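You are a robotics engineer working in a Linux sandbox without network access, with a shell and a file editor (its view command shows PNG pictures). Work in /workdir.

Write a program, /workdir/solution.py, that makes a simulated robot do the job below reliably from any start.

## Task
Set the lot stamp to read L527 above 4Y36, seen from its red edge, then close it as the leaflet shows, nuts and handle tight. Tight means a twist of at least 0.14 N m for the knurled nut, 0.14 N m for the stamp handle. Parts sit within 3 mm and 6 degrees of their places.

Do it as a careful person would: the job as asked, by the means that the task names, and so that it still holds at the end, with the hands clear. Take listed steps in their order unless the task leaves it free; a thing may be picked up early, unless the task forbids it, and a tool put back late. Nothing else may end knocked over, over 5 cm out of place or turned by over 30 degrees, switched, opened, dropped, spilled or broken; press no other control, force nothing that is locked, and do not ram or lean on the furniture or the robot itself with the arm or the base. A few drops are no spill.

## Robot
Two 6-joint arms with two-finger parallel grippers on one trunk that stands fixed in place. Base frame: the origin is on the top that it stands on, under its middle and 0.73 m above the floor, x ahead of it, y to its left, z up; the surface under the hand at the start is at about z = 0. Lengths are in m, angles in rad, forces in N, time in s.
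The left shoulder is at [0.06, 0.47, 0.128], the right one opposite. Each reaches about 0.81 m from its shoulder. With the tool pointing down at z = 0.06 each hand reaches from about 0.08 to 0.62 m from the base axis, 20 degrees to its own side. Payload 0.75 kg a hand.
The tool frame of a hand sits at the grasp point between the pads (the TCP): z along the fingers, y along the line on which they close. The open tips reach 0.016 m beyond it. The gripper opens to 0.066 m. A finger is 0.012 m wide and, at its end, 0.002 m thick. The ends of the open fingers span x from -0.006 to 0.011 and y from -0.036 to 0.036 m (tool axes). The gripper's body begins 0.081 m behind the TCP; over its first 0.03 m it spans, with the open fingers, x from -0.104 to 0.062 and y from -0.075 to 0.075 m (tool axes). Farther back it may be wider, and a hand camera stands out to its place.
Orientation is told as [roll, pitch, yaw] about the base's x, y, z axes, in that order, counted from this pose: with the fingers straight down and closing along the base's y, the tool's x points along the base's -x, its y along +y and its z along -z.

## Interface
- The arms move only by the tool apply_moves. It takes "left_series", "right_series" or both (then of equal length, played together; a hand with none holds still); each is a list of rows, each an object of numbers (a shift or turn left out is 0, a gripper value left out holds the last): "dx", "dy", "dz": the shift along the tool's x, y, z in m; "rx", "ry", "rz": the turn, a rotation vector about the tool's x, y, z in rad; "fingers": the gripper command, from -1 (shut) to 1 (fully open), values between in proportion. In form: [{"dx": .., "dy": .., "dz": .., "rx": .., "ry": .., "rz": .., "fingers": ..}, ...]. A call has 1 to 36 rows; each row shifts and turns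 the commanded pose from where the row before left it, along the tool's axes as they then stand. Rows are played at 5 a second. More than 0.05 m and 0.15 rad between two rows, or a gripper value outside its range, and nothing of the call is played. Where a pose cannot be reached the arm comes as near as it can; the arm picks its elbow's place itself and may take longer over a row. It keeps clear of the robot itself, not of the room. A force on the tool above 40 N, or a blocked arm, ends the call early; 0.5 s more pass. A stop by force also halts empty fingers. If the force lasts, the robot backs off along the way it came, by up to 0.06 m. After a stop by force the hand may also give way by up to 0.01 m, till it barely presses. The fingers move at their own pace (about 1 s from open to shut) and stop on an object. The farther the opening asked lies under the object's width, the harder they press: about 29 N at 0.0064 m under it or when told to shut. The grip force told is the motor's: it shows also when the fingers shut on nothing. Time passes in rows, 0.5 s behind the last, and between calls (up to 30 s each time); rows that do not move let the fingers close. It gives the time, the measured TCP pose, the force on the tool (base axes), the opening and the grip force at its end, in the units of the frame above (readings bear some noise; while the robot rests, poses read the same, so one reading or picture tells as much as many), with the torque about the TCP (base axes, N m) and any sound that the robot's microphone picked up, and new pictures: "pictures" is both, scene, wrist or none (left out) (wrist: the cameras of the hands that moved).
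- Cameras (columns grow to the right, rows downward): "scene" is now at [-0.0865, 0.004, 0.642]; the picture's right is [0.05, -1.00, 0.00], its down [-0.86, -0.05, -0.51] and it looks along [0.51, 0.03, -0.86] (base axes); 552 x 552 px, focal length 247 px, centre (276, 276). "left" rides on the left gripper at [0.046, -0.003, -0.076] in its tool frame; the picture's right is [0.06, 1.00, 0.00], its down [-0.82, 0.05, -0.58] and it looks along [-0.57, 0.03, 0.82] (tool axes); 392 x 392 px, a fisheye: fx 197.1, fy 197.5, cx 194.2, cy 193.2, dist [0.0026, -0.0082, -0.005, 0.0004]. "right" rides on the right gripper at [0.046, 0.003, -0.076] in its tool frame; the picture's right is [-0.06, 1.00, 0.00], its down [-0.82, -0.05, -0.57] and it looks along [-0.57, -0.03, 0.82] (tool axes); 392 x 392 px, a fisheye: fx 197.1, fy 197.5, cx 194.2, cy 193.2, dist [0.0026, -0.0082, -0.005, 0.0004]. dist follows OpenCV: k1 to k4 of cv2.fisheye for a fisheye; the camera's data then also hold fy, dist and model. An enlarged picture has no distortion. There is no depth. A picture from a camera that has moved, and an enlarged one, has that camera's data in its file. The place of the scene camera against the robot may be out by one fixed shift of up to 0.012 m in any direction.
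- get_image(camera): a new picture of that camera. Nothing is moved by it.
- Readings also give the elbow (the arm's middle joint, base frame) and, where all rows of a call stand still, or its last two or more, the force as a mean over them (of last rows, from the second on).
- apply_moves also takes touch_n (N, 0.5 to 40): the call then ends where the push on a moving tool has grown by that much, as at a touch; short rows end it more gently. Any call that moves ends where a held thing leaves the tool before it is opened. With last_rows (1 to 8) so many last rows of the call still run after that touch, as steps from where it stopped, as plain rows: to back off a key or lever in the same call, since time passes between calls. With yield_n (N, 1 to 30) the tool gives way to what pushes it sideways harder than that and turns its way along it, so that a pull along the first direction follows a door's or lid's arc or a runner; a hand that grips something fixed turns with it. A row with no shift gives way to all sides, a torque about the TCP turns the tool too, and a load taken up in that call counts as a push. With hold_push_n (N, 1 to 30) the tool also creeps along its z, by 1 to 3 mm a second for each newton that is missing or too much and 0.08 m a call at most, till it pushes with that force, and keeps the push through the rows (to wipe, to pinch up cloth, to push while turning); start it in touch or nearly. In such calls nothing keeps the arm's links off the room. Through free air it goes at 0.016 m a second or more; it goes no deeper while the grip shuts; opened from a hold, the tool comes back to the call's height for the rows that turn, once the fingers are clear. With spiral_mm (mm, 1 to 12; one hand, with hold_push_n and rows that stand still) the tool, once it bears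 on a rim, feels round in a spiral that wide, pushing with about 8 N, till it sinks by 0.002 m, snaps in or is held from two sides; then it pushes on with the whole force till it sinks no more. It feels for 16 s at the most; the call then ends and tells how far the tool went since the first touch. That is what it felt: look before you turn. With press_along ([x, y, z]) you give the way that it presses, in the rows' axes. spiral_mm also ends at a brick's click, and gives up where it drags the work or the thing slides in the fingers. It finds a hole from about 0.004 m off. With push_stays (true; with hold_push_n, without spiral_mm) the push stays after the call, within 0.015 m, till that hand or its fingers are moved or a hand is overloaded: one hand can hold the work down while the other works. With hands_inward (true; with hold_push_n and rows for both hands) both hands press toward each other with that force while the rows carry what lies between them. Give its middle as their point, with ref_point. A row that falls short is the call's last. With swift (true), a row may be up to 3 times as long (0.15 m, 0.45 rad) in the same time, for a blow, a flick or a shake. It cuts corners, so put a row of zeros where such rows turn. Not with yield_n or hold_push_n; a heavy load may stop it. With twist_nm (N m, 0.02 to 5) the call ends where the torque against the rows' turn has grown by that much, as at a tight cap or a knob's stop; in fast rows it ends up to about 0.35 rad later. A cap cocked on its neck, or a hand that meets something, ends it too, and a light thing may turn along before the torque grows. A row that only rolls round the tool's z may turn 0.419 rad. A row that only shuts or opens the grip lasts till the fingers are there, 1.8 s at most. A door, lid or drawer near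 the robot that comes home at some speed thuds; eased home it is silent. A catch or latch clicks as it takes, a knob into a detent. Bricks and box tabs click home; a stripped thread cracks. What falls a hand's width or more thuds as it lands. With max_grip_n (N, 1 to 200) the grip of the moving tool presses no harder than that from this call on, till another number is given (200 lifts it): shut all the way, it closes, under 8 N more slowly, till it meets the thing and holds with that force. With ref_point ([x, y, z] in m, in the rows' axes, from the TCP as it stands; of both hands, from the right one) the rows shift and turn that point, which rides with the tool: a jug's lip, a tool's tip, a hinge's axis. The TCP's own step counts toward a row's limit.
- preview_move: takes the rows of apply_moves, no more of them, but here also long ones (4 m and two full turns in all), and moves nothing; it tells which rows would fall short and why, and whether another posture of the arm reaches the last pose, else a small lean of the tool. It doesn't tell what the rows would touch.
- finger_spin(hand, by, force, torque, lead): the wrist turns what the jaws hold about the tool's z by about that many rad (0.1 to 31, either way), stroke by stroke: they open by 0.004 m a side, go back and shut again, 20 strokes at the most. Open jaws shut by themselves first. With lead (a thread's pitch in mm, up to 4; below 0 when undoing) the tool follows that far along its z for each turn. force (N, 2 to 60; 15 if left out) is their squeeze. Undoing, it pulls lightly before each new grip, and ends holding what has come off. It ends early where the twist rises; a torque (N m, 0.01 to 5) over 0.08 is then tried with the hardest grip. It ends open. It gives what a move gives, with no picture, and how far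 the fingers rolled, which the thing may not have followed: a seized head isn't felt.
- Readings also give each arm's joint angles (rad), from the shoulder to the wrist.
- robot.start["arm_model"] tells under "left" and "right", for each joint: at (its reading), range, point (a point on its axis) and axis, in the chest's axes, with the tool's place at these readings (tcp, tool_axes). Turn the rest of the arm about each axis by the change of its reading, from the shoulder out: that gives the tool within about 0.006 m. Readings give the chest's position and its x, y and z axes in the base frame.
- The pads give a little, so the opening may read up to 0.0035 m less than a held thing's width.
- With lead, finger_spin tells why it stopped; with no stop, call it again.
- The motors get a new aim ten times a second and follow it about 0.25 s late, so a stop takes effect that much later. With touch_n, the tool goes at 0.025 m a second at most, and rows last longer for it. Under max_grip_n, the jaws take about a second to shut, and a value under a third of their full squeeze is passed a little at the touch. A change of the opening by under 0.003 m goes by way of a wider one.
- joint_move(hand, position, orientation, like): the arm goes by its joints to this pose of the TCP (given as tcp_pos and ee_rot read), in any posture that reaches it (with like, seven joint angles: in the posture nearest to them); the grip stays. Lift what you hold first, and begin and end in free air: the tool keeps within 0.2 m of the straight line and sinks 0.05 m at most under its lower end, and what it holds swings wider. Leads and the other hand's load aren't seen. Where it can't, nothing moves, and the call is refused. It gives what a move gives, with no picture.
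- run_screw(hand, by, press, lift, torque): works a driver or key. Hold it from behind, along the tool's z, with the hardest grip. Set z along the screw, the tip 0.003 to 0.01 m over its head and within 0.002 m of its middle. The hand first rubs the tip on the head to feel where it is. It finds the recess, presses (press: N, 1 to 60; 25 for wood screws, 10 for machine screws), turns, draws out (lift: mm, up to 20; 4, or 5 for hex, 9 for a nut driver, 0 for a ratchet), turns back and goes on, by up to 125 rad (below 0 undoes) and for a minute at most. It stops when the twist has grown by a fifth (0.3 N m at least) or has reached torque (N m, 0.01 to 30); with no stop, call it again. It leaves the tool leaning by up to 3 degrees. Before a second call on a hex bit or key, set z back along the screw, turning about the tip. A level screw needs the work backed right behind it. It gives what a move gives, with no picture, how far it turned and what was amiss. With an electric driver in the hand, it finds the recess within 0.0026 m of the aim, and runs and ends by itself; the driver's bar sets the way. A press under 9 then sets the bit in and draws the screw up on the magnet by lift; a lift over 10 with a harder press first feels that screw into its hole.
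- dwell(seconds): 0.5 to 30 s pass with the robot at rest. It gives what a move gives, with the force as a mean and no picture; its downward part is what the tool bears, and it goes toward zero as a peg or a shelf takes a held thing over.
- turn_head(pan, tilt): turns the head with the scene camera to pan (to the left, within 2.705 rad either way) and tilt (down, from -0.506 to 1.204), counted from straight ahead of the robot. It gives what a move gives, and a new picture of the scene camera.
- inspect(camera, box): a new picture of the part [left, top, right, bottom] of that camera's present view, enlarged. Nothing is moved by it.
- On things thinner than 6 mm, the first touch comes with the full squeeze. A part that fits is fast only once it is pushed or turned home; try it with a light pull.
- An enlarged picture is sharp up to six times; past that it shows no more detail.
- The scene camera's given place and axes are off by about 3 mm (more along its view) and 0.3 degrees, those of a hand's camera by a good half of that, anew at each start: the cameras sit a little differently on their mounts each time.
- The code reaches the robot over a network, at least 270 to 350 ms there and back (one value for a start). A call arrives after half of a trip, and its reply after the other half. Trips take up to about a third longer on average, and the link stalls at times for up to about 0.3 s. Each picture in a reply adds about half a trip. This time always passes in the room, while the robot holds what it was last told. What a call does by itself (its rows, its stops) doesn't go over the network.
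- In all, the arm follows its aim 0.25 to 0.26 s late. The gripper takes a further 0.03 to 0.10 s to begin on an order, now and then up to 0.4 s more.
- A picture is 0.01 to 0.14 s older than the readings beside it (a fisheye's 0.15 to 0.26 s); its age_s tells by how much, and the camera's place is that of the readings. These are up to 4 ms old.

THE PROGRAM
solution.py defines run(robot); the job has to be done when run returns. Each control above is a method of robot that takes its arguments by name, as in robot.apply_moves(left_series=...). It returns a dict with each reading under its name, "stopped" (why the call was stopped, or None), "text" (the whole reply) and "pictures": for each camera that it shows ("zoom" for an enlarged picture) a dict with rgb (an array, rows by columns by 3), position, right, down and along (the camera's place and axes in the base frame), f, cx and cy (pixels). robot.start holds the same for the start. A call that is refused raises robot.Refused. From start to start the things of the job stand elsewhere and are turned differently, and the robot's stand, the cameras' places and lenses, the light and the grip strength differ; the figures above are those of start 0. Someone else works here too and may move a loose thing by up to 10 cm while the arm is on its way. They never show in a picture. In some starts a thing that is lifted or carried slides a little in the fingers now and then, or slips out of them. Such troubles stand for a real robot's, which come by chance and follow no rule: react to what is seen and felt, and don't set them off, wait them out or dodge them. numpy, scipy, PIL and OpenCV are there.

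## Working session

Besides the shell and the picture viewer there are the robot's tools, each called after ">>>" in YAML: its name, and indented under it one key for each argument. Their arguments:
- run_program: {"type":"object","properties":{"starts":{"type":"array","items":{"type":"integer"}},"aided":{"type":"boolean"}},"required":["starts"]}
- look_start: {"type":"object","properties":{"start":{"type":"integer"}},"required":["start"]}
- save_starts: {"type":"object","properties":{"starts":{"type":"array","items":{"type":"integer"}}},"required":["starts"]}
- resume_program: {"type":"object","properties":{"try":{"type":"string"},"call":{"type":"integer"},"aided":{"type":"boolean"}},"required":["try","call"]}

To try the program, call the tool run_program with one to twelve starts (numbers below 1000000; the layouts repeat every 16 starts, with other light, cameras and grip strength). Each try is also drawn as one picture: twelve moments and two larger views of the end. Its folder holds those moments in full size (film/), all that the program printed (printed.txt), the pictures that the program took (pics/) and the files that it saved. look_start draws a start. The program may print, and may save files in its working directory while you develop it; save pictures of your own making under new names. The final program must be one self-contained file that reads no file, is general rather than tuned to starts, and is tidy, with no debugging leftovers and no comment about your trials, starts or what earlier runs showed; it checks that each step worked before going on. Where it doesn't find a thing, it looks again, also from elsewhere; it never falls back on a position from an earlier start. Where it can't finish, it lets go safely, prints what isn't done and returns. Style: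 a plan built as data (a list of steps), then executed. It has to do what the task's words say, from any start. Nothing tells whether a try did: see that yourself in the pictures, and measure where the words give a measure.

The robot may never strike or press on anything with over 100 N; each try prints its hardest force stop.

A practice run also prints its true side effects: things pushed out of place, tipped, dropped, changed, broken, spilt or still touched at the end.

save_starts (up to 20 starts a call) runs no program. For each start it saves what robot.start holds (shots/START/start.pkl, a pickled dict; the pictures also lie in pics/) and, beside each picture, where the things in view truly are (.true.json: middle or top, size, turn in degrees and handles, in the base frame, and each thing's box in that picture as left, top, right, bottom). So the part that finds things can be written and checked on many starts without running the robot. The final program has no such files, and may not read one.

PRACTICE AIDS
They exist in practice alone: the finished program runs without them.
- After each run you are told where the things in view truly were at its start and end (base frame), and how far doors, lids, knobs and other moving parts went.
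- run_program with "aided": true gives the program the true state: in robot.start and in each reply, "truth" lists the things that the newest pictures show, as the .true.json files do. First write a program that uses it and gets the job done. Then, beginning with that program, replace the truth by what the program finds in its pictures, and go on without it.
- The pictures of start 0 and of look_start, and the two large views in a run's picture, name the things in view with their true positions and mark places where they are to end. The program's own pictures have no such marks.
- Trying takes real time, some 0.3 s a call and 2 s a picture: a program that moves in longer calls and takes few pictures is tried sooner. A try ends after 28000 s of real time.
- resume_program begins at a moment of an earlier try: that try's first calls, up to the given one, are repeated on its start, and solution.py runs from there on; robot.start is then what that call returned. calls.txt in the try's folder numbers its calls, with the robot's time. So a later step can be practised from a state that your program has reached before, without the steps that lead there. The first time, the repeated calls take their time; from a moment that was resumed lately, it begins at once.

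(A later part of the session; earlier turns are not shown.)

```bash
cd /workdir; cat src/d_arm.py src/e_bench.py
```

```text
# ---------------------------------------------------------------- the arms

DOWN = np.diag([-1.0, 1.0, -1.0])
FULL_OPENING, MOST_ROWS = 0.066, 36


class Setback(Exception):
    """A step did not go as meant; it can be tried again after a fresh look."""


def pointing(position, yaw, lean=(0, 0, 0)):
    return pose(position, rot(lean) @ rot(yaw * Z) @ DOWN)


def read_pose(position, angles):
    return pose(position, Rotation.from_euler("xyz", angles).as_matrix() @ DOWN)


class Linkage:
    """The kinematics of one arm, from the model that the robot gives of itself."""

    JOINTS = [0, 1, 3, 4, 5, 6]

    def __init__(self, model, chest):
        self.axes = unit(np.array(model["axis"])[self.JOINTS])
        self.points = np.array(model["point"])[self.JOINTS] + chest
        self.limits = np.array(model["range"])[self.JOINTS]
        self.tool = pose(model["tcp"] + chest, Rotation.from_matrix(np.array(model["tool_axes"]).T).as_matrix())
        self.tool, self.points, self.axes = self.chain(-np.array(model["at"])[self.JOINTS])
        self.shoulder, elbow, wrist = self.points[[1, 2, 4]]
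        self.upper, self.fore = elbow - self.shoulder, wrist - elbow
        self.wrist = carry(inv(self.tool), wrist)

    def chain(self, q):
        T, points, axes = np.eye(4), [], []
        for angle, point, axis in zip(q, self.points, self.axes):
            points.append(carry(T, point))
            axes.append(T[:3, :3] @ axis)
            turn = rot(angle * axis)
            T = T @ pose(point - turn @ point, turn)
        return T @ self.tool, np.array(points), np.array(axes)

    def forward(self, q):
        return self.chain(q)[0]

    def jacobian(self, q, point=None):
        T, points, axes = self.chain(q)
        return np.hstack([np.cross(axes, (T[:3, 3] if point is None else point) - points), axes]).T

    def slack(self, T):
        """How much farther the wrist could be stretched from the shoulder."""
        return norm(self.upper) + norm(self.fore) - norm(carry(T, self.wrist) - self.shoulder)

    def rough(self, T):
        """The elbow-up joint angles for a tool pose, in closed form."""
        x, y, z = carry(T, self.wrist) - self.shoulder
        a, b, span = norm(self.upper), norm(self.fore), norm([x, y, z])
        rise = np.arctan2(z, np.hypot(x, y))
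        upper = rise + np.arccos(np.clip((a * a + span * span - b * b) / (2 * a * span), -1, 1))
        fore = rise - np.arccos(np.clip((b * b + span * span - a * a) / (2 * b * span), -1, 1))
        q = np.zeros(6)
        q[0] = np.arctan2(y, x) * np.sign(self.axes[0, 2])
        q[1] = np.arctan2(self.upper[2], self.upper[0]) - upper
        q[2] = np.arctan2(self.fore[2], self.fore[0]) - fore - q[1]
        along = unit(self.fore)
        basis = np.stack([along, Y, np.cross(along, Y)], axis=1)
        arm = rot(q[0] * self.axes[0]) @ rot((q[1] + q[2]) * Y)
        hand = basis.T @ arm.T @ T[:3, :3] @ self.tool[:3, :3].T @ basis
        q[3] = np.arctan2(hand[1, 0], -hand[2, 0]) * np.sign(self.axes[3] @ along)
        q[4] = np.arccos(np.clip(hand[0, 0], -1, 1))
        q[5] = np.arctan2(hand[0, 1], hand[0, 2]) * np.sign(self.axes[5] @ along)
        return q

    def inverse(self, T):
        q = self.rough(T)
        for _ in range(2):
            jacobian = self.jacobian(q)
            q += np.linalg.solve(jacobian.T @ jacobian + 1e-5 * np.eye(6), jacobian.T @ gap(T, self.forward(q)))
        return q


class Arm:
    """One arm with its camera. Poses are true ones: the readings mended by the calibration."""

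    SAG = np.array([0, 50.5, 23, 30, 25, 0]) * 1e-3           # of each joint, for a metre of lever
    FRICTION = np.array([2.4, 4.9, 7, 2.2, 3.3, 3.1]) * 1e-3  # by how much it trails its command,
    DRAG = np.array([0, 0.63, 0, 0, 0, 0])                    # and by which share of its sag more
    burden = 0                                                # the sag that a load adds

    def __init__(self, robot, name):
        self.robot, self.name = robot, name
        start = robot.start
        self.links = Linkage(start["arm_model"][name], np.array(start["chest position"]))
        self.mirror = np.array([1, np.sign(self.links.shoulder[1]), 1])
        self.offsets = np.zeros(6)
        self.take(start)
        self.command = self.reading
        self.lens = start["pictures"][name]
        self.read_mount = self.seen_mount = self.mount = inv(self.reading) @ camera_pose(self.lens)
        self.mount_doubt = 1.5 * MM

    def take(self, reply):
        def value(key):
            return np.array(reply[f"{self.name}_{key}"])

        self.reply = reply
        self.reading = read_pose(value("tcp_pos"), value("ee_rot"))
        self.opening, self.twist = float(value("gripper_width")), -value("wrist_torque") @ self.reading[:3, 2]
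        self.q = self.links.inverse(self.reading)

    @property
    def tool(self):
        return self.links.forward(self.q + self.offsets)

    def joints_for(self, T):
        return self.links.inverse(T) - self.offsets

    def lead(self, q, direction):
        """By how much the joints' command has to lead them, as they go in some direction."""
        lever = -self.links.jacobian(q, carry(self.links.forward(q), self.links.wrist / 2))[2]
        sag = (self.SAG + self.burden) * lever
        return direction * (self.FRICTION + self.DRAG * sag) - sag

    def clears_base(self, q):
        """Whether the hand keeps as far from the arm's own base as the robot demands."""
        T = self.links.forward(q)
        outward = (T[:3, 3] - self.links.shoulder) * [1, 1, 0]
        lean = -np.arcsin(T[:3, 2] @ unit(outward))
        return norm(outward) > np.interp(abs(q[5]), [0, 0.5, 1], [0.14, 0.168, 0.178]) - 0.045 * lean

    def reaches(self, T, margin=1.0):
        q = self.links.rough(T) - self.offsets
        low, high = self.links.limits.T
        close_in = norm((T[:3, 3] - self.links.shoulder)[:2]) < 0.25
        ahead, aside, _ = carry(T, self.links.wrist) * self.mirror
        round_mast = ahead < 0.06 and aside < 0.1
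        return (self.links.slack(T) > 0.012 * margin and abs(q[3]) < 2.2 and q[4] > 0.25 and not round_mast
                and np.all((q > low + 0.1 * margin) & (q < high - 0.1 * margin))
                and (not close_in or self.clears_base(q) and self.clears_base(q + self.offsets)))

    def send(self, commands, opening=None, rest=0):
        """Play commanded poses as rows, which the robot takes to four decimals, then rest for some rows."""
        rows, aims = [], [self.command]
        for target in commands:
            start, way = aims[-1], gap(target, aims[-1])
            count = int(max(norm(way[:3]) / 0.048, norm(way[3:]) / 0.145)) + 1
            for i in range(count):
                row = gap(inv(aims[-1]) @ nudged(start, way * (i + 1) / count), np.eye(4)).round(4)
                rows.append(dict(zip(("dx", "dy", "dz", "rx", "ry", "rz"), row.tolist())))
                aims.append(aims[-1] @ nudged(np.eye(4), row))
        rows += [{} for _ in range(rest)]
        if opening is not None:
            rows[0]["fingers"] = float(np.clip(2 * opening / FULL_OPENING - 1, -1, 1))
        for i in range(0, len(rows), MOST_ROWS):
            self.take(self.robot.apply_moves(**{f"{self.name}_series": rows[i:i + MOST_ROWS]}))
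            self.command = aims[:i + MOST_ROWS + 1][-1]
            trouble = self.trouble()
            if trouble:
                self.relax()
                raise Setback(f"the {self.name} arm {trouble}")

    def trouble(self):
        lag = gap(self.command, self.reading)
        if self.reply["stopped"]:
            return str(self.reply["stopped"])
        if "out of reach" in self.reply["text"] or norm(lag[:3]) > 0.07 or norm(lag[3:]) > 0.5:
            return "fell short of its aim"
        return None

    def anchor(self, T):
        """Set the commanded pose outright; rows only count from it, and so let it drift."""
        position, angles = T[:3, 3].round(4), Rotation.from_matrix(T[:3, :3] @ DOWN).as_euler("xyz").round(3)
        with contextlib.suppress(self.robot.Refused):
            self.take(self.robot.joint_move(hand=self.name, position=position.tolist(), orientation=angles.tolist(),
                                            like=list(map(float, self.reply[f"{self.name}_joint angles"]))))
            self.command = self.reading if self.reply["stopped"] else read_pose(position, angles)

    def relax(self):
        """Have the arm hold itself where it is, whatever its command was."""
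        self.command = self.reading
        self.anchor(self.links.forward(self.q + self.lead(self.q, 0)))

    def drive(self, postures, rest=1, opening=None):
        """Follow joint postures; a joint that need not move is left to its friction."""
        last, direction, commands = self.q, np.zeros(6), []
        for q in postures:
            moving = np.abs(q - last) > 0.6e-3
            direction, last = np.where(moving, np.sign(q - last), direction), np.where(moving, q, last)
            commands.append(self.links.forward(last + self.lead(q, direction)))
        self.send(commands, opening, rest)

    def line(self, target, step=0.015, start=None):
        start = self.tool if start is None else start
        way = gap(target, start)
        count = int(max(norm(way[:3]) / step, norm(way[3:]) / 0.1)) + 1
        shares = np.r_[0.15, np.arange(1, count + 1)] / count
        return [nudged(start, way * share) for share in shares]

    def follow(self, poses, **options):
        self.drive([self.joints_for(T) for T in poses], **options)

    def go(self, target, step=0.015, **options):
        self.follow(self.line(target, step), **options)

    def settle(self, target, within=0.8 * MM, tries=3):
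        for _ in range(tries):
            miss = gap(target, self.tool)
            if norm(miss[:2]) < within and abs(miss[2]) < 1.5 * within and norm(miss[3:]) < 0.7 * DEG:
                break
            self.follow([target])

    def trim(self, point, miss):
        """Shift a point of the tool a little sideways, and turn it, with the fine wrist joints alone."""
        change, level = np.zeros(6), [0, 1, 5]
        change[3:] = np.linalg.solve(self.links.jacobian(self.q + self.offsets, point)[level, 3:], miss[level])
        before = self.q
        for share in (0.8, 1.8, 3):                # a joint may stick
            self.drive([before + share * change], rest=0)
            if np.abs(self.q - before)[3:].max() > 1.2e-3:
                break

    def set_fingers(self, opening):
        self.send([], opening=opening, rest=2)

    def zoom(self, points, margin=8):
        """An enlarged picture of this hand's camera that frames the given points."""
        local = carry(inv(self.tool @ self.mount), points)
        off_axis = np.minimum(np.arctan2(norm(local[:, :2]), local[:, 2]), 52 * DEG)
        pixels = [self.lens["cx"], self.lens["cy"]] + self.lens["f"] * unit(local[:, :2]) * off_axis[:, None]
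        size = len(self.lens["rgb"])
        half = np.clip(np.ptp(pixels, axis=0).max() / 2 + margin, size / 10, 0.31 * size)
        middle = np.clip((pixels.min(0) + pixels.max(0)) / 2, 0.07 * size + half, 0.93 * size - half)
        box = [int(v) for v in np.r_[middle - half, middle + half]]
        return self.robot.inspect(camera=self.name, box=box)["pictures"]["zoom"]

    def look(self, points, grain=0):
        """A view of some points without the fingers, blurred till detail of the size of grain is gone."""
        picture = self.zoom(points)
        camera = self.tool @ self.mount
        scale = picture["f"] / norm(points.mean(0) - camera[:3, 3])
        view = View(picture, camera, blur=max(1.0 if picture["f"] < 700 else 1.3, grain * scale))
        for finger in Fingers(self.opening).skin([16, -42]) + Fingers(self.opening).skin([-42, -50, -56, -65]):
            view.blank(carry(self.tool, finger), 3 + 0.004 * view.f)
        return view

    def find_fingers(self):
        """Tell from the fingers' silhouette where the camera sits on its mount."""
        fingers = Fingers(self.opening)
        view = View(self.zoom(carry(self.tool, fingers.points)), self.read_mount, blur=1.0)
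        view.smooth = np.minimum(view.smooth, 110)
        spread = [2 * MM] * 3 + [1e-4] * 3
        starts = [pose(np.array(shift) * MM) for shift in itertools.product((-2, 2), repeat=3)]
        fit = max((refine(view, fingers, T, spread, reach=0.03 * view.f, prior=np.eye(4)) for T in starts),
                  key=lambda fit: fit.match)
        if fit.match > 0.6:
            self.seen_mount = self.mount = inv(fit.pose) @ self.read_mount
            self.mount_doubt = 0.3 * MM
        return fit.match > 0.6

    def viewing(self, point, distance, yaw, lean, ahead):
        """The tool pose from which the camera has a point at that distance, ahead of straight below it."""
        T = pointing([0, 0, 0], yaw, lean)
        return pose(point - carry(T, self.mount[:3, 3] + distance * rot(-ahead * Y) @ Z)) @ T

    def bearing(self, point):
        x, y = point[:2] - self.links.shoulder[:2]
        return np.arctan2(y, x)

    def calibrate(self, sightings, prior, spread):
        """Find the joints' offsets and the camera's place from fits of one thing at rest; gives its pose."""
        doubt = np.r_[np.array([2, 2, 2, 3, 3, 4]) * DEG, [self.mount_doubt] * 3, [0.2 * DEG] * 3, spread]
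        floor = np.diag([0.25 * MM] * 3 + [0.12 * DEG] * 3) ** 2
        seen = [(q, inv(camera) @ fit.pose,
                 np.linalg.cholesky(np.linalg.inv(np.linalg.inv(fit.information) + floor)).T)
                for q, camera, fit in sightings]

        def unpack(x):
            x = x * doubt
            return x[:6], nudged(np.eye(4), x[6:12]) @ self.seen_mount, nudged(prior, x[12:])

        def misses(x):
            offsets, mount, T = unpack(x)
            return np.concatenate([x] + [weight @ gap(self.links.forward(q + offsets) @ mount @ local, T)
                                         for q, local, weight in seen])

        result = least_squares(misses, np.zeros(18), loss="soft_l1", f_scale=3, max_nfev=15)
        self.offsets, self.mount, T = unpack(result.x)
        return T, np.sqrt(np.mean(result.fun[18:] ** 2))


# ---------------------------------------------------------------- the things on the bench

PAD, PAD_GIVE = np.array([3.8, 0, 11]) * MM, 1.2 * MM
UPRIGHT, ANY_WAY = (0, 0, 0), range(0, 360, 30)


class Kind:
    """A sort of part: its shape, how it can rest, where it is held, and how it goes into the stamp."""

    def __init__(self, name, shape, rests, bulk, width=(), hold=(), ways=(), turns=(0,),
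                 play=(1, 3, 1), lead_in=0, thread=0, pitch=0, burden=0):
        self.name, self.shape = name, shape
        self.bulk = bulk                           # the share of its height at which most of it shows
        self.width = np.array(width) * MM          # across its x and y, where it is held
        self.hold = np.array(hold) * MM            # the point that goes between the fingers
        self.turns = np.array(turns) * DEG         # the turns that leave it looking the same
        self.play = play                           # by how many degrees it may turn in the fingers
        self.lead_in = lead_in * MM                # how high over its seat it first meets the stamp
        self.thread = thread * MM                  # how high over its seat it has to be turned from
        self.pitch = pitch * MM / (2 * np.pi)      # how far it sinks for each radian
        self.burden = burden                       # the sag that it adds to the arm's joints
        self.round = len(turns) > 2
        points = shape.points[::3]
        self.skin = np.r_[points, points[points[:, 2] < shape.low[2] + 1e-6] * [1, 1, 0]]
        self.rests = [(self.laid(rot(np.array(tilt) * DEG)), np.array(yaws) * DEG) for tilt, yaws in rests]
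        self.grips = np.array([self.grip(way * DEG, lean * DEG) for way in ways for lean in range(0, 360, 15)])

    def named(self, sign):
        return f"{self.name} {sign}" if sign else self.name

    def laid(self, axes):
        """The pose with these axes in which the part touches the ground."""
        return pose(-(self.skin @ axes[2]).min() * Z, axes)

    def grip(self, way, lean):
        """The part's pose in the tool's axes, for fingers that close in some direction and lean about it."""
        across = rot(way * Z) @ X
        along = rot(lean * across) @ -Z
        axes = np.stack([np.cross(across, along), across, along], axis=1)
        from_below = along[2] > 0.3
        return inv(pose(self.hold - 3 * MM * from_below * Z - axes @ PAD, axes))

    def span(self, grip):
        """The part's width between the fingers."""
        return self.width[np.abs(grip[..., 1, :2]).argmax(-1)]


FRAMES = Kind("frame", FRAME, [(UPRIGHT, range(0, 180, 3))], bulk=0.3)
TYPES = Kind("type", TYPE, [(UPRIGHT, range(0, 180, 10)), ((90, 0, 0), range(0, 360, 10)),
                            ((0, 90, 0), range(0, 360, 10)), ((180, 0, 0), range(0, 180, 10))],
             bulk=0.65, width=(18, 22), hold=(0, 0, 21.5), ways=(0, 90, 180, 270), play=(0.4, 0.5, 0.4), lead_in=12.5)
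PLATES = Kind("back plate", PLATE, [(UPRIGHT, range(0, 180, 3))], bulk=0.2, width=(26, 26),
              hold=(0, 0, 14), ways=ANY_WAY, turns=(0, 180), play=(1, 3, 4), lead_in=18.5, burden=0.009)
NUTS = Kind("nut", NUT, [(UPRIGHT, [0]), ((0, 90, 0), range(0, 360, 12)), ((180, 0, 0), [0])], bulk=0.5,
            width=(22, 22), hold=(0, 0, 8), ways=ANY_WAY, turns=ANY_WAY, lead_in=12.5, thread=6, pitch=1)
HANDLES = Kind("handle", HANDLE, [(UPRIGHT, [0]), ((0, 82, 0), range(0, 360, 10))], bulk=0.55, width=(38, 38),
               hold=(0, 0, 41), ways=ANY_WAY, turns=ANY_WAY, lead_in=11.5, thread=5, pitch=1.25)


class Place(collections.namedtuple("Place", "kind position sign", defaults=[None])):
    """Where a part belongs, in millimetres along the frame's axes."""

    def __str__(self):
        return self.kind.named(self.sign)

    def poses(self, frame):
        return [frame.pose @ flat(np.array(self.position) * MM, turn) for turn in self.kind.turns]

    def nearest(self, frame, T):
        return min(self.poses(frame), key=lambda seat: norm(gap(seat, T)[3:]))


def tilt_of(T):
    return angle_between(T[:3, 2], Z)


class Thing:
    """A part as last seen."""

    def __init__(self, kind, T, match=0.0, sign=None, legibility=0.0):
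        self.kind, self.shape, self.sign = kind, kind.shape, sign
        self.match, self.legibility = match, legibility
        self.seen_by = None                        # the hand whose camera has last had a look at it
        self.seat = None                           # once it is fitted, its pose in the frame's axes
        self.thread_left = kind.thread
        self.place(T)

    def __str__(self):
        return self.kind.named(self.sign)

    def sureness(self):
        return self.match + self.legibility

    def place(self, T):
        """Note a new pose; a round thing that lies is given the one with its y axis level."""
        if self.kind.round and 40 * DEG < tilt_of(T) < 140 * DEG:
            level = unit(np.cross(Z, T[:3, 2]))
            T = pose(T[:3, 3], np.stack([np.cross(level, T[:3, 2]), level, T[:3, 2]], axis=1))
        self.pose = T

    @property
    def middle(self):
        return carry(self.pose, self.shape.middle)

    @property
    def bottom(self):
        return carry(self.pose, self.kind.skin)[:, 2].min()


class Bench:
    """All that is known to stand on the bench."""

    def __init__(self):
        self.things, self.boards, self.fixtures, self.robot_parts = [], [], [], [(MAST, np.eye(4))]
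        self.frame = None
        self.blanks = []                           # where a hand has looked for a thing in vain

    def bodies(self, skip=()):
        return [(thing.shape, thing.pose) for thing in self.things if thing not in skip]

    def bodies_near(self, point, skip=(), reach=0.17):
        return [(shape, T) for shape, T in self.bodies(skip) if norm(T[:3, 3] - point) < reach]

    @property
    def stamp(self):
        return [thing for thing in self.things if thing.seat is not None]

    @property
    def loose(self):
        return [thing for thing in self.things if thing.seat is None]

    @property
    def cover(self):
        """The part of the stamp that shows best from above."""
        return next((thing for thing in self.stamp if thing.kind is PLATES), self.frame)

    def note(self, thing):
        """Take note of a loose thing, and forget any other that was thought to be in its place."""
        self.things = self.stamp + [other for other in self.loose if norm(other.middle - thing.middle) > 0.012] + [thing]

    def move_stamp(self, part, T):
        """Note where the stamp stands, from the pose of one of its parts."""
        T = T @ inv(part.seat)
        for thing in self.stamp:
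            thing.pose = T @ thing.seat

    def shift(self, by):
        """Move all that only the head has seen."""
        self.boards, self.fixtures = ([(shape, pose(by) @ T) for shape, T in bodies]
                                      for bodies in (self.boards, self.fixtures))
        for thing in self.loose:
            thing.pose = pose(by) @ thing.pose

    def room(self, points, skip=(), most=0.04):
        """How far each point lies from everything that stands on the bench, up to most."""
        room = np.full(len(points), most)
        fixed = [body for body in self.boards + self.fixtures + self.robot_parts if body[0] not in skip]
        for shape, T in self.bodies(skip) + fixed:
            corners = carry(T, shape.corners)
            near = np.all((points > corners.min(0) - most) & (points < corners.max(0) + most), axis=1)
            if near.any():
                room[near] = np.minimum(room[near], shape.distance(carry(inv(T), points[near])))
        return room

    def floor_at(self, point, skip=()):
        """The height of whatever a thing at this place would rest on."""
        column = np.c_[np.tile(point[:2], (41, 1)), np.arange(41) * MM]
        return column[self.room(column, skip) < 0.5 * MM, 2].max(initial=0)

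    def height_near(self, points, skip=(), reach=0.14):
        """The top of the tallest loose thing that stands, or may have been moved, under some points."""
        return max([0.04] + [carry(T, shape.corners)[:, 2].max() for shape, T in self.bodies(skip)
                             if norm(points[:, :2] - T[:2, 3]).min() < reach + shape.high[0]])
```

```bash
cd /workdir; cat src/g_hand.py
```

```text
# ---------------------------------------------------------------- what one hand can do

FLEX = 0.4  # a blocked arm reads lower than it is, by this share of the way that it has left to go
PARKING = [(0.24, 0.58, 0.3), (0.02, 0.72, 0.32)]
SEARCH_PATTERN = [[(0, 0), (0, 0)], [(0, 0), (0.7, 0)], [(0, 0), (-0.7, 0)], [(0, 0.7), (0, -0.7)],
                  [(0.8, 0.8), (-0.8, -0.8)], [(0.8, -0.8), (-0.8, 0.8)], [(1.5, 0), (-1.5, 0)], [(0, 1.5), (0, -1.5)]]


def took(felt, twist):
    """Whether readings bear out a twist. A single one does not: a thread may catch, and the fingers may slip."""
    return np.sum(np.array(felt[-25:]) > twist) >= 5 or np.sum(np.array(felt) > 0.8 * twist) >= 13


class Hand(Arm):
    """An arm that knows the bench and what it holds; grip is the held thing's pose in the tool's axes."""

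    def __init__(self, robot, name, bench):
        super().__init__(robot, name)
        self.bench = bench
        self.held, self.grip = None, None
        self.idle_twists = [0.03]
        bench.robot_parts.append((ARM_BASE, pose(self.links.shoulder * [1, 1, 0])))

    @property
    def burden(self):
        return self.held.kind.burden if self.held else 0

    # -- getting about

    @staticmethod
    @functools.lru_cache(None)
    def hull(opening_mm):
        """Points on the hand, and the room that each of them should be left."""
        heights = [16, 12, 8, 4, 0, -5, -11, -18, -26, -34, -42, -56, -68]
        points = np.concatenate(Fingers(opening_mm * MM).skin(heights) + [PALM.points])
        return points, np.interp(points[:, 2], [-0.08, 0.016], [4 * MM, 1 * MM])

    def room_at(self, T, opening, skip=(), load=False):
        points, wanted = self.hull(round(opening / MM))
        if load and self.held:
            skin = carry(self.grip, self.held.kind.skin)
            points, wanted = np.r_[points, skin], np.r_[wanted, np.zeros(len(skin))]
        points = carry(T, points)
        return np.min(np.minimum(self.bench.room(points, (self.held, *skip)), points[:, 2]) - wanted)

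    def lifted(self, T, floor):
        """T raised till the hand and its load are above a floor, and drawn in till it is in reach."""
        points = self.hull(round(self.opening / MM))[0]
        if self.held:
            points = np.r_[points, carry(self.grip, self.held.kind.skin)]
        T = raised(T, max(0, floor - carry(T, points)[:, 2].min()))
        inward = rot(self.bearing(carry(T, self.links.wrist)) * Z) @ -X
        return pose(inward * 1.2 * max(0, 0.008 - self.links.slack(T))) @ T

    def arc(self, start, end, draw_in=0, ahead=0):
        """Poses that swing round the shoulder, bent in or ahead midway, with the wrist's joints turning evenly."""
        q0, q1 = self.links.rough(start), self.links.rough(end)
        polar = np.array([[norm((T[:3, 3] - self.links.shoulder)[:2]), self.bearing(T[:3, 3]), T[2, 3]]
                          for T in (start, end)])
        turn = np.abs(q1 - q0)
        length = norm(gap(end, start)[:3]) + draw_in + 2 * ahead
        count = int(max(length / 0.025, (turn[0] + turn[3:].max()) / 0.12)) + 2
        poses = []
        for share in np.interp(np.arange(1, count + 1), [0, 1, count - 1, count], [0, 0.4 / count, 1 - 0.4 / count, 1]):
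            radius, bearing, z = polar[0] + share * (polar[1] - polar[0])
            bend = np.sin(np.pi * share) ** 0.5
            radius -= min(draw_in, max(0, radius - 0.25)) * bend
            position = self.links.shoulder * [1, 1, 0] + radius * rot(bearing * Z) @ X + z * Z + ahead * bend * X
            poses.append(pose(position, self.links.forward(q0 + share * (q1 - q0))[:3, :3]))
        return poses

    def ways_to(self, target):
        start = self.tool
        if norm(gap(target, start)[:2]) < 0.03 and np.abs(self.joints_for(target) - self.q).max() < 0.7:
            yield self.line(target)
        under = np.array([T[:3, 3] for T in self.arc(start, target)])
        for extra, bend in itertools.product((0.015, 0.05, 0.12), [(0, 0), (0.08, 0), (0, 0.04), (0.18, 0), (0, 0.1)]):
            floor = self.bench.height_near(under, [self.held]) + extra
            up, over = self.lifted(start, floor), self.lifted(target, floor)
            across = [self.lifted(T, floor) for T in self.arc(up, over, *bend)]
            yield self.line(up, 0.02) + across + self.line(target, start=over)

    def travel(self, target, opening=None):
        """Go to a pose over whatever stands between."""
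        self.anchor(self.command)
        widest = max(self.opening, opening or 0)
        wanted = min([8 * MM] + [self.room_at(T, widest, load=True) - MM for T in (self.tool, target)])
        for poses in self.ways_to(target):
            regained = list(itertools.dropwhile(lambda T: not self.reaches(T, 0.1), poses))
            if (regained and all(self.reaches(T, 0.1) for T in regained[2:])
                    and all(self.room_at(T, widest, load=True) > wanted for T in poses[2:])):
                return self.follow(poses, opening=opening, rest=2)
        raise Setback(f"the {self.name} hand found no free way")

    def park(self, place=PARKING[0]):
        position = self.mirror * place
        if norm(self.tool[:3, 3] - position) > 0.04:
            self.travel(pointing(position, 0))

    # -- looking

    def viewpoint(self, point, distance, yaws=(0, 50, -50, 100, -100, 150, -150), lean=(0, 0, 0), floor=0, ahead=12):
        """The first free pose for looking down at a point; yaws and lean count from the arm's bearing."""
        bearing = self.bearing(point)
        for out, yaw in itertools.product((0, 10, 20, 30, -15, -30, 40), yaws):
            T = self.viewing(point, distance, bearing + yaw * DEG, rot(bearing * Z) @ (lean - out * DEG * Y), ahead * DEG)
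            T = self.lifted(T, floor) if self.links.slack(T) > -0.02 else T
            if self.reaches(T, 0.5) and self.room_at(T, FULL_OPENING) > 0.02:
                return T
        return None

    def hover(self, thing, ahead=12):
        T = self.viewpoint(thing.middle, 0.15 + 0.7 * thing.shape.high.max(), ahead=ahead)
        if T is None:
            raise Setback(f"the {self.name} hand cannot get over the {thing}")
        self.travel(T, opening=0.05)

    def look_round(self, shape, T, reach, grain=0):
        points = carry(T, shape.points[::5])
        return self.look(np.concatenate([points + reach * way for way in (X, -X, Y, -Y)]), grain)

    def hiding(self, thing):
        if self.held:
            self.held.pose = self.tool @ self.grip
        return self.bench.bodies_near(thing.middle, [thing])

    def make_out(self, thing):
        """What shows of a loose thing near where it is thought to be, resting in whichever way."""
        view = self.look_round(thing.shape, thing.pose, 0.022)
        spread = at_rest(4, 4 if thing.kind is PLATES else 1)
        found = []
        for z in thing.bottom + np.array([0, -7, 7, -14]) * MM:
            if not found or z > -4 * MM and found[-1].match < 1.7 * GOOD_MATCH[thing.shape]:
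                pixel = view.project(thing.middle)
                found.append(recognise(view, thing.kind, pixel, z, 0.018, spread, self.hiding(thing)))
        return max(found, key=Thing.sureness)

    def scout(self, thing):
        """Go over a loose thing, and tell afresh how it rests and which sign it bears."""
        for ahead in (17, 31, 3):
            self.hover(thing, ahead)
            seen = self.make_out(thing)
            in_glare = thing.kind is TYPES and seen.sign is None and abs(seen.pose[2, 2]) > 0.8
            if seen.sureness() > 1.2 * GOOD_MATCH[thing.shape] and not in_glare:
                break
        if seen.sureness() < 1.2 * GOOD_MATCH[thing.shape]:
            self.bench.blanks.append(thing.middle)
            raise Setback(f"the {thing} is not where it was")
        thing.pose, thing.sign, thing.seen_by = seen.pose, seen.sign, self
        self.bench.note(thing)

    def examine(self, thing, reach, turn, spread):
        """Measure a thing at rest that should be within reach and turn of where it was last seen."""
        view = self.look_round(thing.shape, thing.pose, reach)
        step = 1.5 * MM / norm(thing.shape.high - thing.shape.middle)
        count = 0 if thing.kind.round and abs(thing.pose[2, 2]) > 0.95 else int(turn / step)
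        guesses = [pose(thing.middle, rot(k * step * Z)) @ pose(-thing.middle) @ thing.pose
                   for k in sorted(range(-count, count + 1), key=abs)]
        fit = gauge(view, thing.shape, guesses, reach, spread, self.hiding(thing))
        if fit.match < GOOD_MATCH[thing.shape] or fit.count < 30:
            raise Setback(f"the {thing} is not where it was")
        thing.place(fit.pose)
        thing.seen_by = self

    def examine_stamp(self):
        bench = self.bench
        bench.move_stamp(bench.frame, flat(bench.frame.pose[:3, 3] * [1, 1, 0], yaw_of(bench.frame.pose)))
        self.examine(bench.cover, 0.01 if bench.cover.seen_by else 0.02, 7 * DEG, at_rest(2, 0.15))
        bench.move_stamp(bench.cover, bench.cover.pose)

    def examine_held(self):
        """Measure how the held thing sits in the fingers, in which it may have slid."""
        self.check_hold()
        kind, before = self.held.kind, self.tool @ self.grip
        view = self.look_round(kind.shape, before, 5 * MM, grain=0.24 * MM)
        spread = spread_in(self.tool, (2, 0.6, 2), kind.play)
        twists = (0, -2, 2, -4, 4, -7, 7, -10, 10) if kind is PLATES else (0,)
        fit = Fit(before)
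        for pitch in (0, 10, -10, 20, -20, 30, -30, 40, -40):
            if fit.match < 1.45 * GOOD_MATCH[kind.shape]:
                swung = pose(PAD, rot(pitch * DEG * Y)) @ pose(-PAD) @ self.grip
                slides = [self.tool @ pose(drop * MM * Z) @ swung @ flat([0, 0, 0], twist * DEG)
                          for twist in twists for drop in (0, 3, 6, -3)]
                other = gauge(view, kind.shape, slides, 5 * MM, spread)
                fit = other if other.match > fit.match + 0.06 else fit
        if fit.match > 0.8 * GOOD_MATCH[kind.shape]:
            self.grip = inv(self.tool) @ fit.pose
        if fit.match <= 0.8 * GOOD_MATCH[kind.shape] or angle_between(fit.pose[:3, 2], before[:3, 2]) > 15 * DEG:
            raise Setback(f"the {self.held} sits badly in the fingers")

    # -- taking and leaving

    def holds(self):
        if self.held and self.opening < self.held.kind.span(self.grip) - 9 * MM:
            self.held = None
        return self.held is not None

    def check_hold(self):
        thing = self.held
        if not self.holds():
            raise Setback(f"the {thing} has left the fingers")

    def close_on(self, thing):
        """Shut the fingers. They square a type up, and their opening tells which of its sides they hold."""
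        self.set_fingers(0)
        kind, grip = thing.kind, inv(self.tool) @ thing.pose
        if kind is TYPES:
            across = grip[:3, :3] @ np.rint(grip[1, :3])
            grip = pose(PAD, swing(unit(across), Y)) @ pose(-PAD) @ grip
            if thing.sign is None and abs(self.opening + PAD_GIVE - kind.span(grip)) > 2 * MM:
                grip = grip @ flat([0, 0, 0], 90 * DEG)
        if abs(self.opening + PAD_GIVE - kind.span(grip)) > 3 * MM:
            raise Setback(f"the fingers did not close squarely on the {thing}")
        grip[1, 3] -= carry(grip, kind.hold)[1]
        self.held, self.grip = thing, grip

    def pick(self, thing, grip, side_room):
        """Take a thing so that it has the given pose in the tool's axes, and lift it clear."""
        span = thing.kind.span(grip)
        over = inv(grip) @ pose((carry(grip, thing.shape.points)[:, 2].min().clip(-0.015) - 0.026) * Z)
        self.travel(self.lifted(thing.pose @ over @ pose(-0.012 * Z), 0), opening=span + 2 * side_room)
        for reach, turn in (0.012 if thing.seen_by is self else 0.02, 12 * DEG), (0.004, 0):
            self.examine(thing, reach, turn, at_rest(3, 2 if thing.kind is PLATES else 0.5))
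            self.go(thing.pose @ over, rest=2)
        self.settle(thing.pose @ over, within=0.2 * side_room, tries=2)
        target = thing.pose @ inv(grip)
        self.go(target, step=0.008)
        self.settle(target, within=0.8 * MM)
        if norm(gap(target, self.tool)[:3]) > 4 * MM:
            raise Setback(f"the fingers did not get round the {thing}")
        self.close_on(thing)
        self.rise(0.02)

    def rise(self, height):
        self.go(self.lifted(raised(self.tool, height), 0), step=0.008)

    def let_go(self):
        """Ease any push, open a little and draw back along the fingers."""
        if self.held:
            self.held.place(self.tool @ self.grip)
        self.drive([self.q])
        self.held = None
        self.set_fingers(self.opening + 0.012)
        self.go(self.lifted(self.tool @ pose(-0.035 * Z), 0), step=0.008, rest=2)

    def set_down(self, T, look=True):
        self.travel(self.lifted(raised(T, 0.025) @ inv(self.grip), 0))
        if look:
            self.examine_held()
        self.go(raised(T, 0.007) @ inv(self.grip), step=0.008)
        self.go(raised(T, -0.003) @ inv(self.grip), step=0.003)
        self.check_hold()
        thing = self.held
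        self.let_go()
        thing.place(T)
        thing.seen_by = self if thing.kind is not TYPES or thing.sign else None

    # -- fitting a held part into the stamp

    def vantage(self, seat):
        """The pose from which the camera sees a seat past the held part, leaning out if it is far."""
        kind = self.held.kind
        aside = 1.55 * kind.shape.high[:2].min()
        T = raised(seat, kind.lead_in + 0.018 + aside / 2) @ inv(self.grip)
        T = pose(-aside * unit(T[:3, 0] * [1, 1, 0])) @ T
        for _ in range(8):
            if self.links.slack(T) < 0.004:
                T = nudged(T, np.r_[0, 0, 0, rot(self.bearing(T[:3, 3]) * Z) @ -Y * 3 * DEG])
        return self.lifted(T, 0)

    def sight(self, place):
        """Look past the held part at the stamp, and give the part's pose at its place."""
        self.check_hold()
        self.examine_stamp()
        self.examine_held()
        cover, seat = self.bench.cover, place.nearest(self.bench.frame, self.tool @ self.grip)
        shape, T, reach = (STUD, seat, 0.008) if place.kind is NUTS else (cover.shape, cover.pose, 0.022)
        self.send([], rest=1)
        view = self.look_round(shape, T, 0) if place.kind is PLATES else self.look_round(STUD, seat, reach)
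        fit = measure(view, shape, [T], 2 * MM, spread_in(np.eye(3), (1, 1, 0.1), (0.1, 0.1, 0.2)),
                      self.hiding(cover) if shape is not STUD else [(NUT, self.tool @ self.grip)])
        return fit.pose @ inv(T) @ seat if fit.match > GOOD_MATCH[shape] and fit.count > 25 else seat

    def lowering(self, z):
        """The posture in which the shoulder alone has brought the held part's foot to some height."""
        foot = (self.tool @ self.grip)[:3, 3]
        return self.q + np.eye(6)[1] * (z - foot[2]) / self.links.jacobian(self.q + self.offsets, foot)[2, 1]

    def sinking(self, z):
        """The posture in which the shoulder and the wrist have brought the foot straight down to some height."""
        foot, change = (self.tool @ self.grip)[:3, 3], np.zeros(6)
        ways, joints = [0, 1, 2, 5], [1, 3, 4, 5]
        jacobian = self.links.jacobian(self.q + self.offsets, foot)[np.ix_(ways, joints)]
        change[joints] = np.linalg.solve(jacobian, [0, 0, z - foot[2], 0])
        return self.q + change

    def aim(self, mouth):
        """Hold the part just over a pose, so that lowering it from the shoulder takes it there."""
        over = raised(mouth, 3.5 * MM) @ inv(self.grip)
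        self.go(over, step=0.008)
        self.settle(over, within=1.2 * MM, tries=2)
        for _ in range(10):
            landing = self.links.forward(self.lowering(mouth[2, 3]) + self.offsets) @ self.grip
            miss = gap(mouth, landing)
            miss[5] *= not self.held.kind.round
            if not -2 * MM < gap(self.tool, over)[2] < 3.5 * MM:
                self.follow([over])
            elif norm(miss[:2]) > 0.35 * MM or abs(miss[5]) * self.held.shape.high[0] > 0.25 * MM:
                self.trim(landing[:3, 3], 0.8 * miss)
            else:
                break

    def push_home(self, seat):
        """Lower the part for as long as it gives way; tells whether it went in."""
        kind = self.held.kind
        height, aimed, posture = kind.lead_in, kind.lead_in - 5 * MM, self.lowering
        while True:
            self.drive(np.linspace(self.q, posture(seat[2, 3] + aimed), 5)[1:])
            before, height = height, gap(self.tool @ self.grip, seat)[2]
            if not kind.thread + 1.5 * MM < height < before - 1.5 * MM:
                return height + FLEX * max(0, height - aimed) < (kind.lead_in + kind.thread) / 2
            aimed, posture = max(height - 7 * MM, kind.thread - 2 * MM), self.sinking

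    def wriggle(self, seat):
        """Twist the held plate to and fro under a light push, for as long as it hangs on the studs."""
        for _ in range(3):
            if gap(self.tool @ self.grip, seat)[2] > 2 * MM:
                posture, roll = self.sinking(seat[2, 3] - MM), 1.5 * DEG * np.eye(6)[5]
                self.drive([posture + way * roll for way in (1, 1, -1, -1, 1, 1, -1, -1, 0)])

    def insert(self, place, seat):
        kind = place.kind
        for offsets in SEARCH_PATTERN:
            self.travel(self.vantage(seat))
            seat = self.sight(place)
            if not self.reaches(seat @ inv(self.grip), 0.3):
                raise Setback(f"the place of the {self.held} is out of reach")
            self.go(raised(seat, kind.lead_in + 0.01) @ inv(self.grip))
            for offset in offsets:
                self.aim(seat @ pose(np.r_[np.array(offset) * MM, kind.lead_in]))
                if self.push_home(seat):
                    if kind is PLATES:
                        self.wriggle(seat)
                    return self.let_go()
                self.go(raised(self.tool, seat[2, 3] + kind.lead_in + 4 * MM - (self.tool @ self.grip)[2, 3]))
        raise Setback(f"the {self.held} does not go in")

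    def sits(self, thing, place):
        """Look whether a part is in its place, and bears the right sign the right way round."""
        seat = raised(place.nearest(self.bench.frame, thing.pose), thing.thread_left)
        view = self.look_round(thing.shape, seat, 0.006)
        fit = gauge(view, thing.shape, [seat, raised(seat, 0.008)], 0.005, at_rest(3, 1), self.hiding(thing))
        miss = gap(fit.pose, seat)
        if thing.kind is TYPES:
            score, sign, upright = read_sign(view, fit.pose)
            if score < LEGIBLE:
                sign, upright = thing.sign, thing.pose
            if sign != place.sign or norm(gap(upright, seat)[3:]) > 8 * DEG:
                return False
        return (fit.match > GOOD_MATCH[thing.shape] and norm(miss[:2]) < 4 * MM and tilt_of(fit.pose) < 3 * DEG
                and miss[2] < (2.4 if thing.kind is PLATES else 4) * MM)

    # -- turning the nuts and the handle

    @property
    def roll(self):
        """How far the hand is turned clockwise from the arm's bearing."""
        return wrap(self.bearing(carry(self.tool, PAD)) - yaw_of(self.tool[:3, :3] @ DOWN))

    def upright(self, thing, roll, press=0):
        """The tool's pose round a threaded part, at some roll of the wrist."""
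        point = carry(thing.pose, thing.kind.hold) - press * Z
        return pointing(point, self.bearing(point) - roll) @ pose(-PAD)

    def rolling(self, thing, end, press=0):
        rolls = np.linspace(self.roll, end, 2 + int(abs(end - self.roll) / 0.13))[1:]
        return [self.upright(thing, roll, press) for roll in rolls]

    def rolls(self, thing):
        """The longest run of wrist rolls through which this hand can turn a part."""
        rolls = np.linspace(-2.6, 2.6, 41)
        poses = [self.upright(thing, roll) for roll in rolls]
        low = [other for other in self.bench.stamp if other is thing or other.kind is not HANDLES]
        runs, count = ndimage.label([self.reaches(T, 0.1) and self.room_at(T, 0.05, low) > 4 * MM for T in poses])
        return max((rolls[runs == i + 1] for i in range(count)), key=len, default=[])

    def reach_round(self, thing, roll):
        """Bring the open fingers from elsewhere to both sides of a threaded part."""
        self.travel(self.lifted(self.upright(thing, roll, -0.04), 0), opening=thing.kind.width[0] + 0.014)
        self.examine_stamp()
        self.track(thing, 0.008)
        self.go(self.upright(thing, roll), step=0.008, rest=2)

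    def track(self, thing, reach):
        """Measure how high a threaded part stands, and whether the stamp has crept under it."""
        before = thing.pose
        self.examine(thing, reach, 0, at_rest(3, 0.1))
        shift = gap(thing.pose, before)[:3]
        thing.seat = raised(thing.seat, shift[2])
        self.bench.move_stamp(thing, pose(shift) @ before)

    def regrip(self, thing, roll):
        if self.opening < thing.kind.width[0] + 0.005:
            self.drive([self.q])
            self.set_fingers(thing.kind.width[0] + 0.014)
            self.anchor(self.command)
            self.follow(self.rolling(thing, roll), rest=2)
        self.track(thing, 0.005)
        self.settle(self.upright(thing, roll), within=0.6 * MM)
        self.set_fingers(0)
        if abs(self.opening - thing.kind.width[0]) > 5 * MM:
            raise Setback(f"the fingers did not close on the {thing}")

    def stroke(self, thing, end, press=2.5 * MM):
        """Turn a gripped part to some roll, pressing the stamp to the bench."""
        start = self.roll
        self.follow(self.rolling(thing, end, press), rest=3)
        sunk = (self.roll - start) * thing.kind.pitch
        thing.thread_left -= sunk
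        thing.pose, thing.seat = raised(thing.pose, -sunk), raised(thing.seat, -sunk)

    def centred(self, thing):
        """Whether the fingers are still at the middle of a part. They roll off one that does not turn."""
        return abs((carry(self.tool, PAD) - thing.pose[:3, 3]) @ self.tool[:3, 0]) < 3 * MM

    def wind(self, thing, end, twist, felt):
        """Turn a gripped part toward some roll, gently where it resists; tells whether it takes that much twist."""
        step = 0.1
        for _ in range(90):
            if took(felt, twist) or self.roll > end - 0.06:
                break
            brisk = min((thing.thread_left - 0.35 * MM) / thing.kind.pitch, 3 * step, 1.5) * (felt[-1] < 0.1)
            step = max(brisk, np.interp(felt[-1], [0.05, twist], [0.17, 0.05]))
            self.stroke(thing, min(self.roll + step, end), np.interp(max(felt[-9:]), [0.08, 0.16], [2.5, 4]) * MM)
            if thing.thread_left > MM:
                self.idle_twists.append(self.twist)
            felt.append(self.twist - np.median(self.idle_twists).clip(0.03, 0.1))
            if not self.centred(thing):
                break
        return took(felt, twist)

    def screw(self, thing, place, twist, short):
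        """Turn a part down, stroke by stroke, till it takes some twist or is that far short of its seat."""
        kind, rolls, felt, jams = thing.kind, self.rolls(thing), [0], 0
        self.reach_round(thing, rolls[0])
        for _ in range(int(3 * kind.thread / kind.pitch / np.ptp(rolls))):
            self.regrip(thing, rolls[0])
            seen = thing.seat[2, 3] - place.position[2] * MM
            thing.thread_left = min(kind.thread, np.clip(thing.thread_left, seen - 1.6 * MM, seen + MM))
            tight = self.wind(thing, min(rolls[-1], rolls[0] + (thing.thread_left - short) / kind.pitch), twist, felt)
            if tight and thing.thread_left > 1.5 * MM:
                self.unwind(thing, rolls[0])
                felt, jams = [0], jams + 1
            elif tight or thing.thread_left < short + 0.05 * MM:
                return self.let_go()
            if jams > 1:
                break
        raise Setback(f"the {thing} does not screw down")

    def unwind(self, thing, end):
        for step in (0.15, 0.15, 0.3, 0.4, 0.5, 0.5, 1, 1, 1.5):
            if self.roll > end + 0.06 and self.centred(thing):
                self.stroke(thing, max(end, self.roll - step))

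    def unscrew(self, thing, angle):
        rolls, wanted = self.rolls(thing), thing.thread_left + angle * thing.kind.pitch
        start = min(max(self.roll, rolls[0] + angle), rolls[-1])
        self.reach_round(thing, start)
        for _ in range(4):
            left = (wanted - thing.thread_left) / thing.kind.pitch
            if left > 0.3:
                self.regrip(thing, start)
                self.unwind(thing, max(rolls[0], start - left))
        self.let_go()
```

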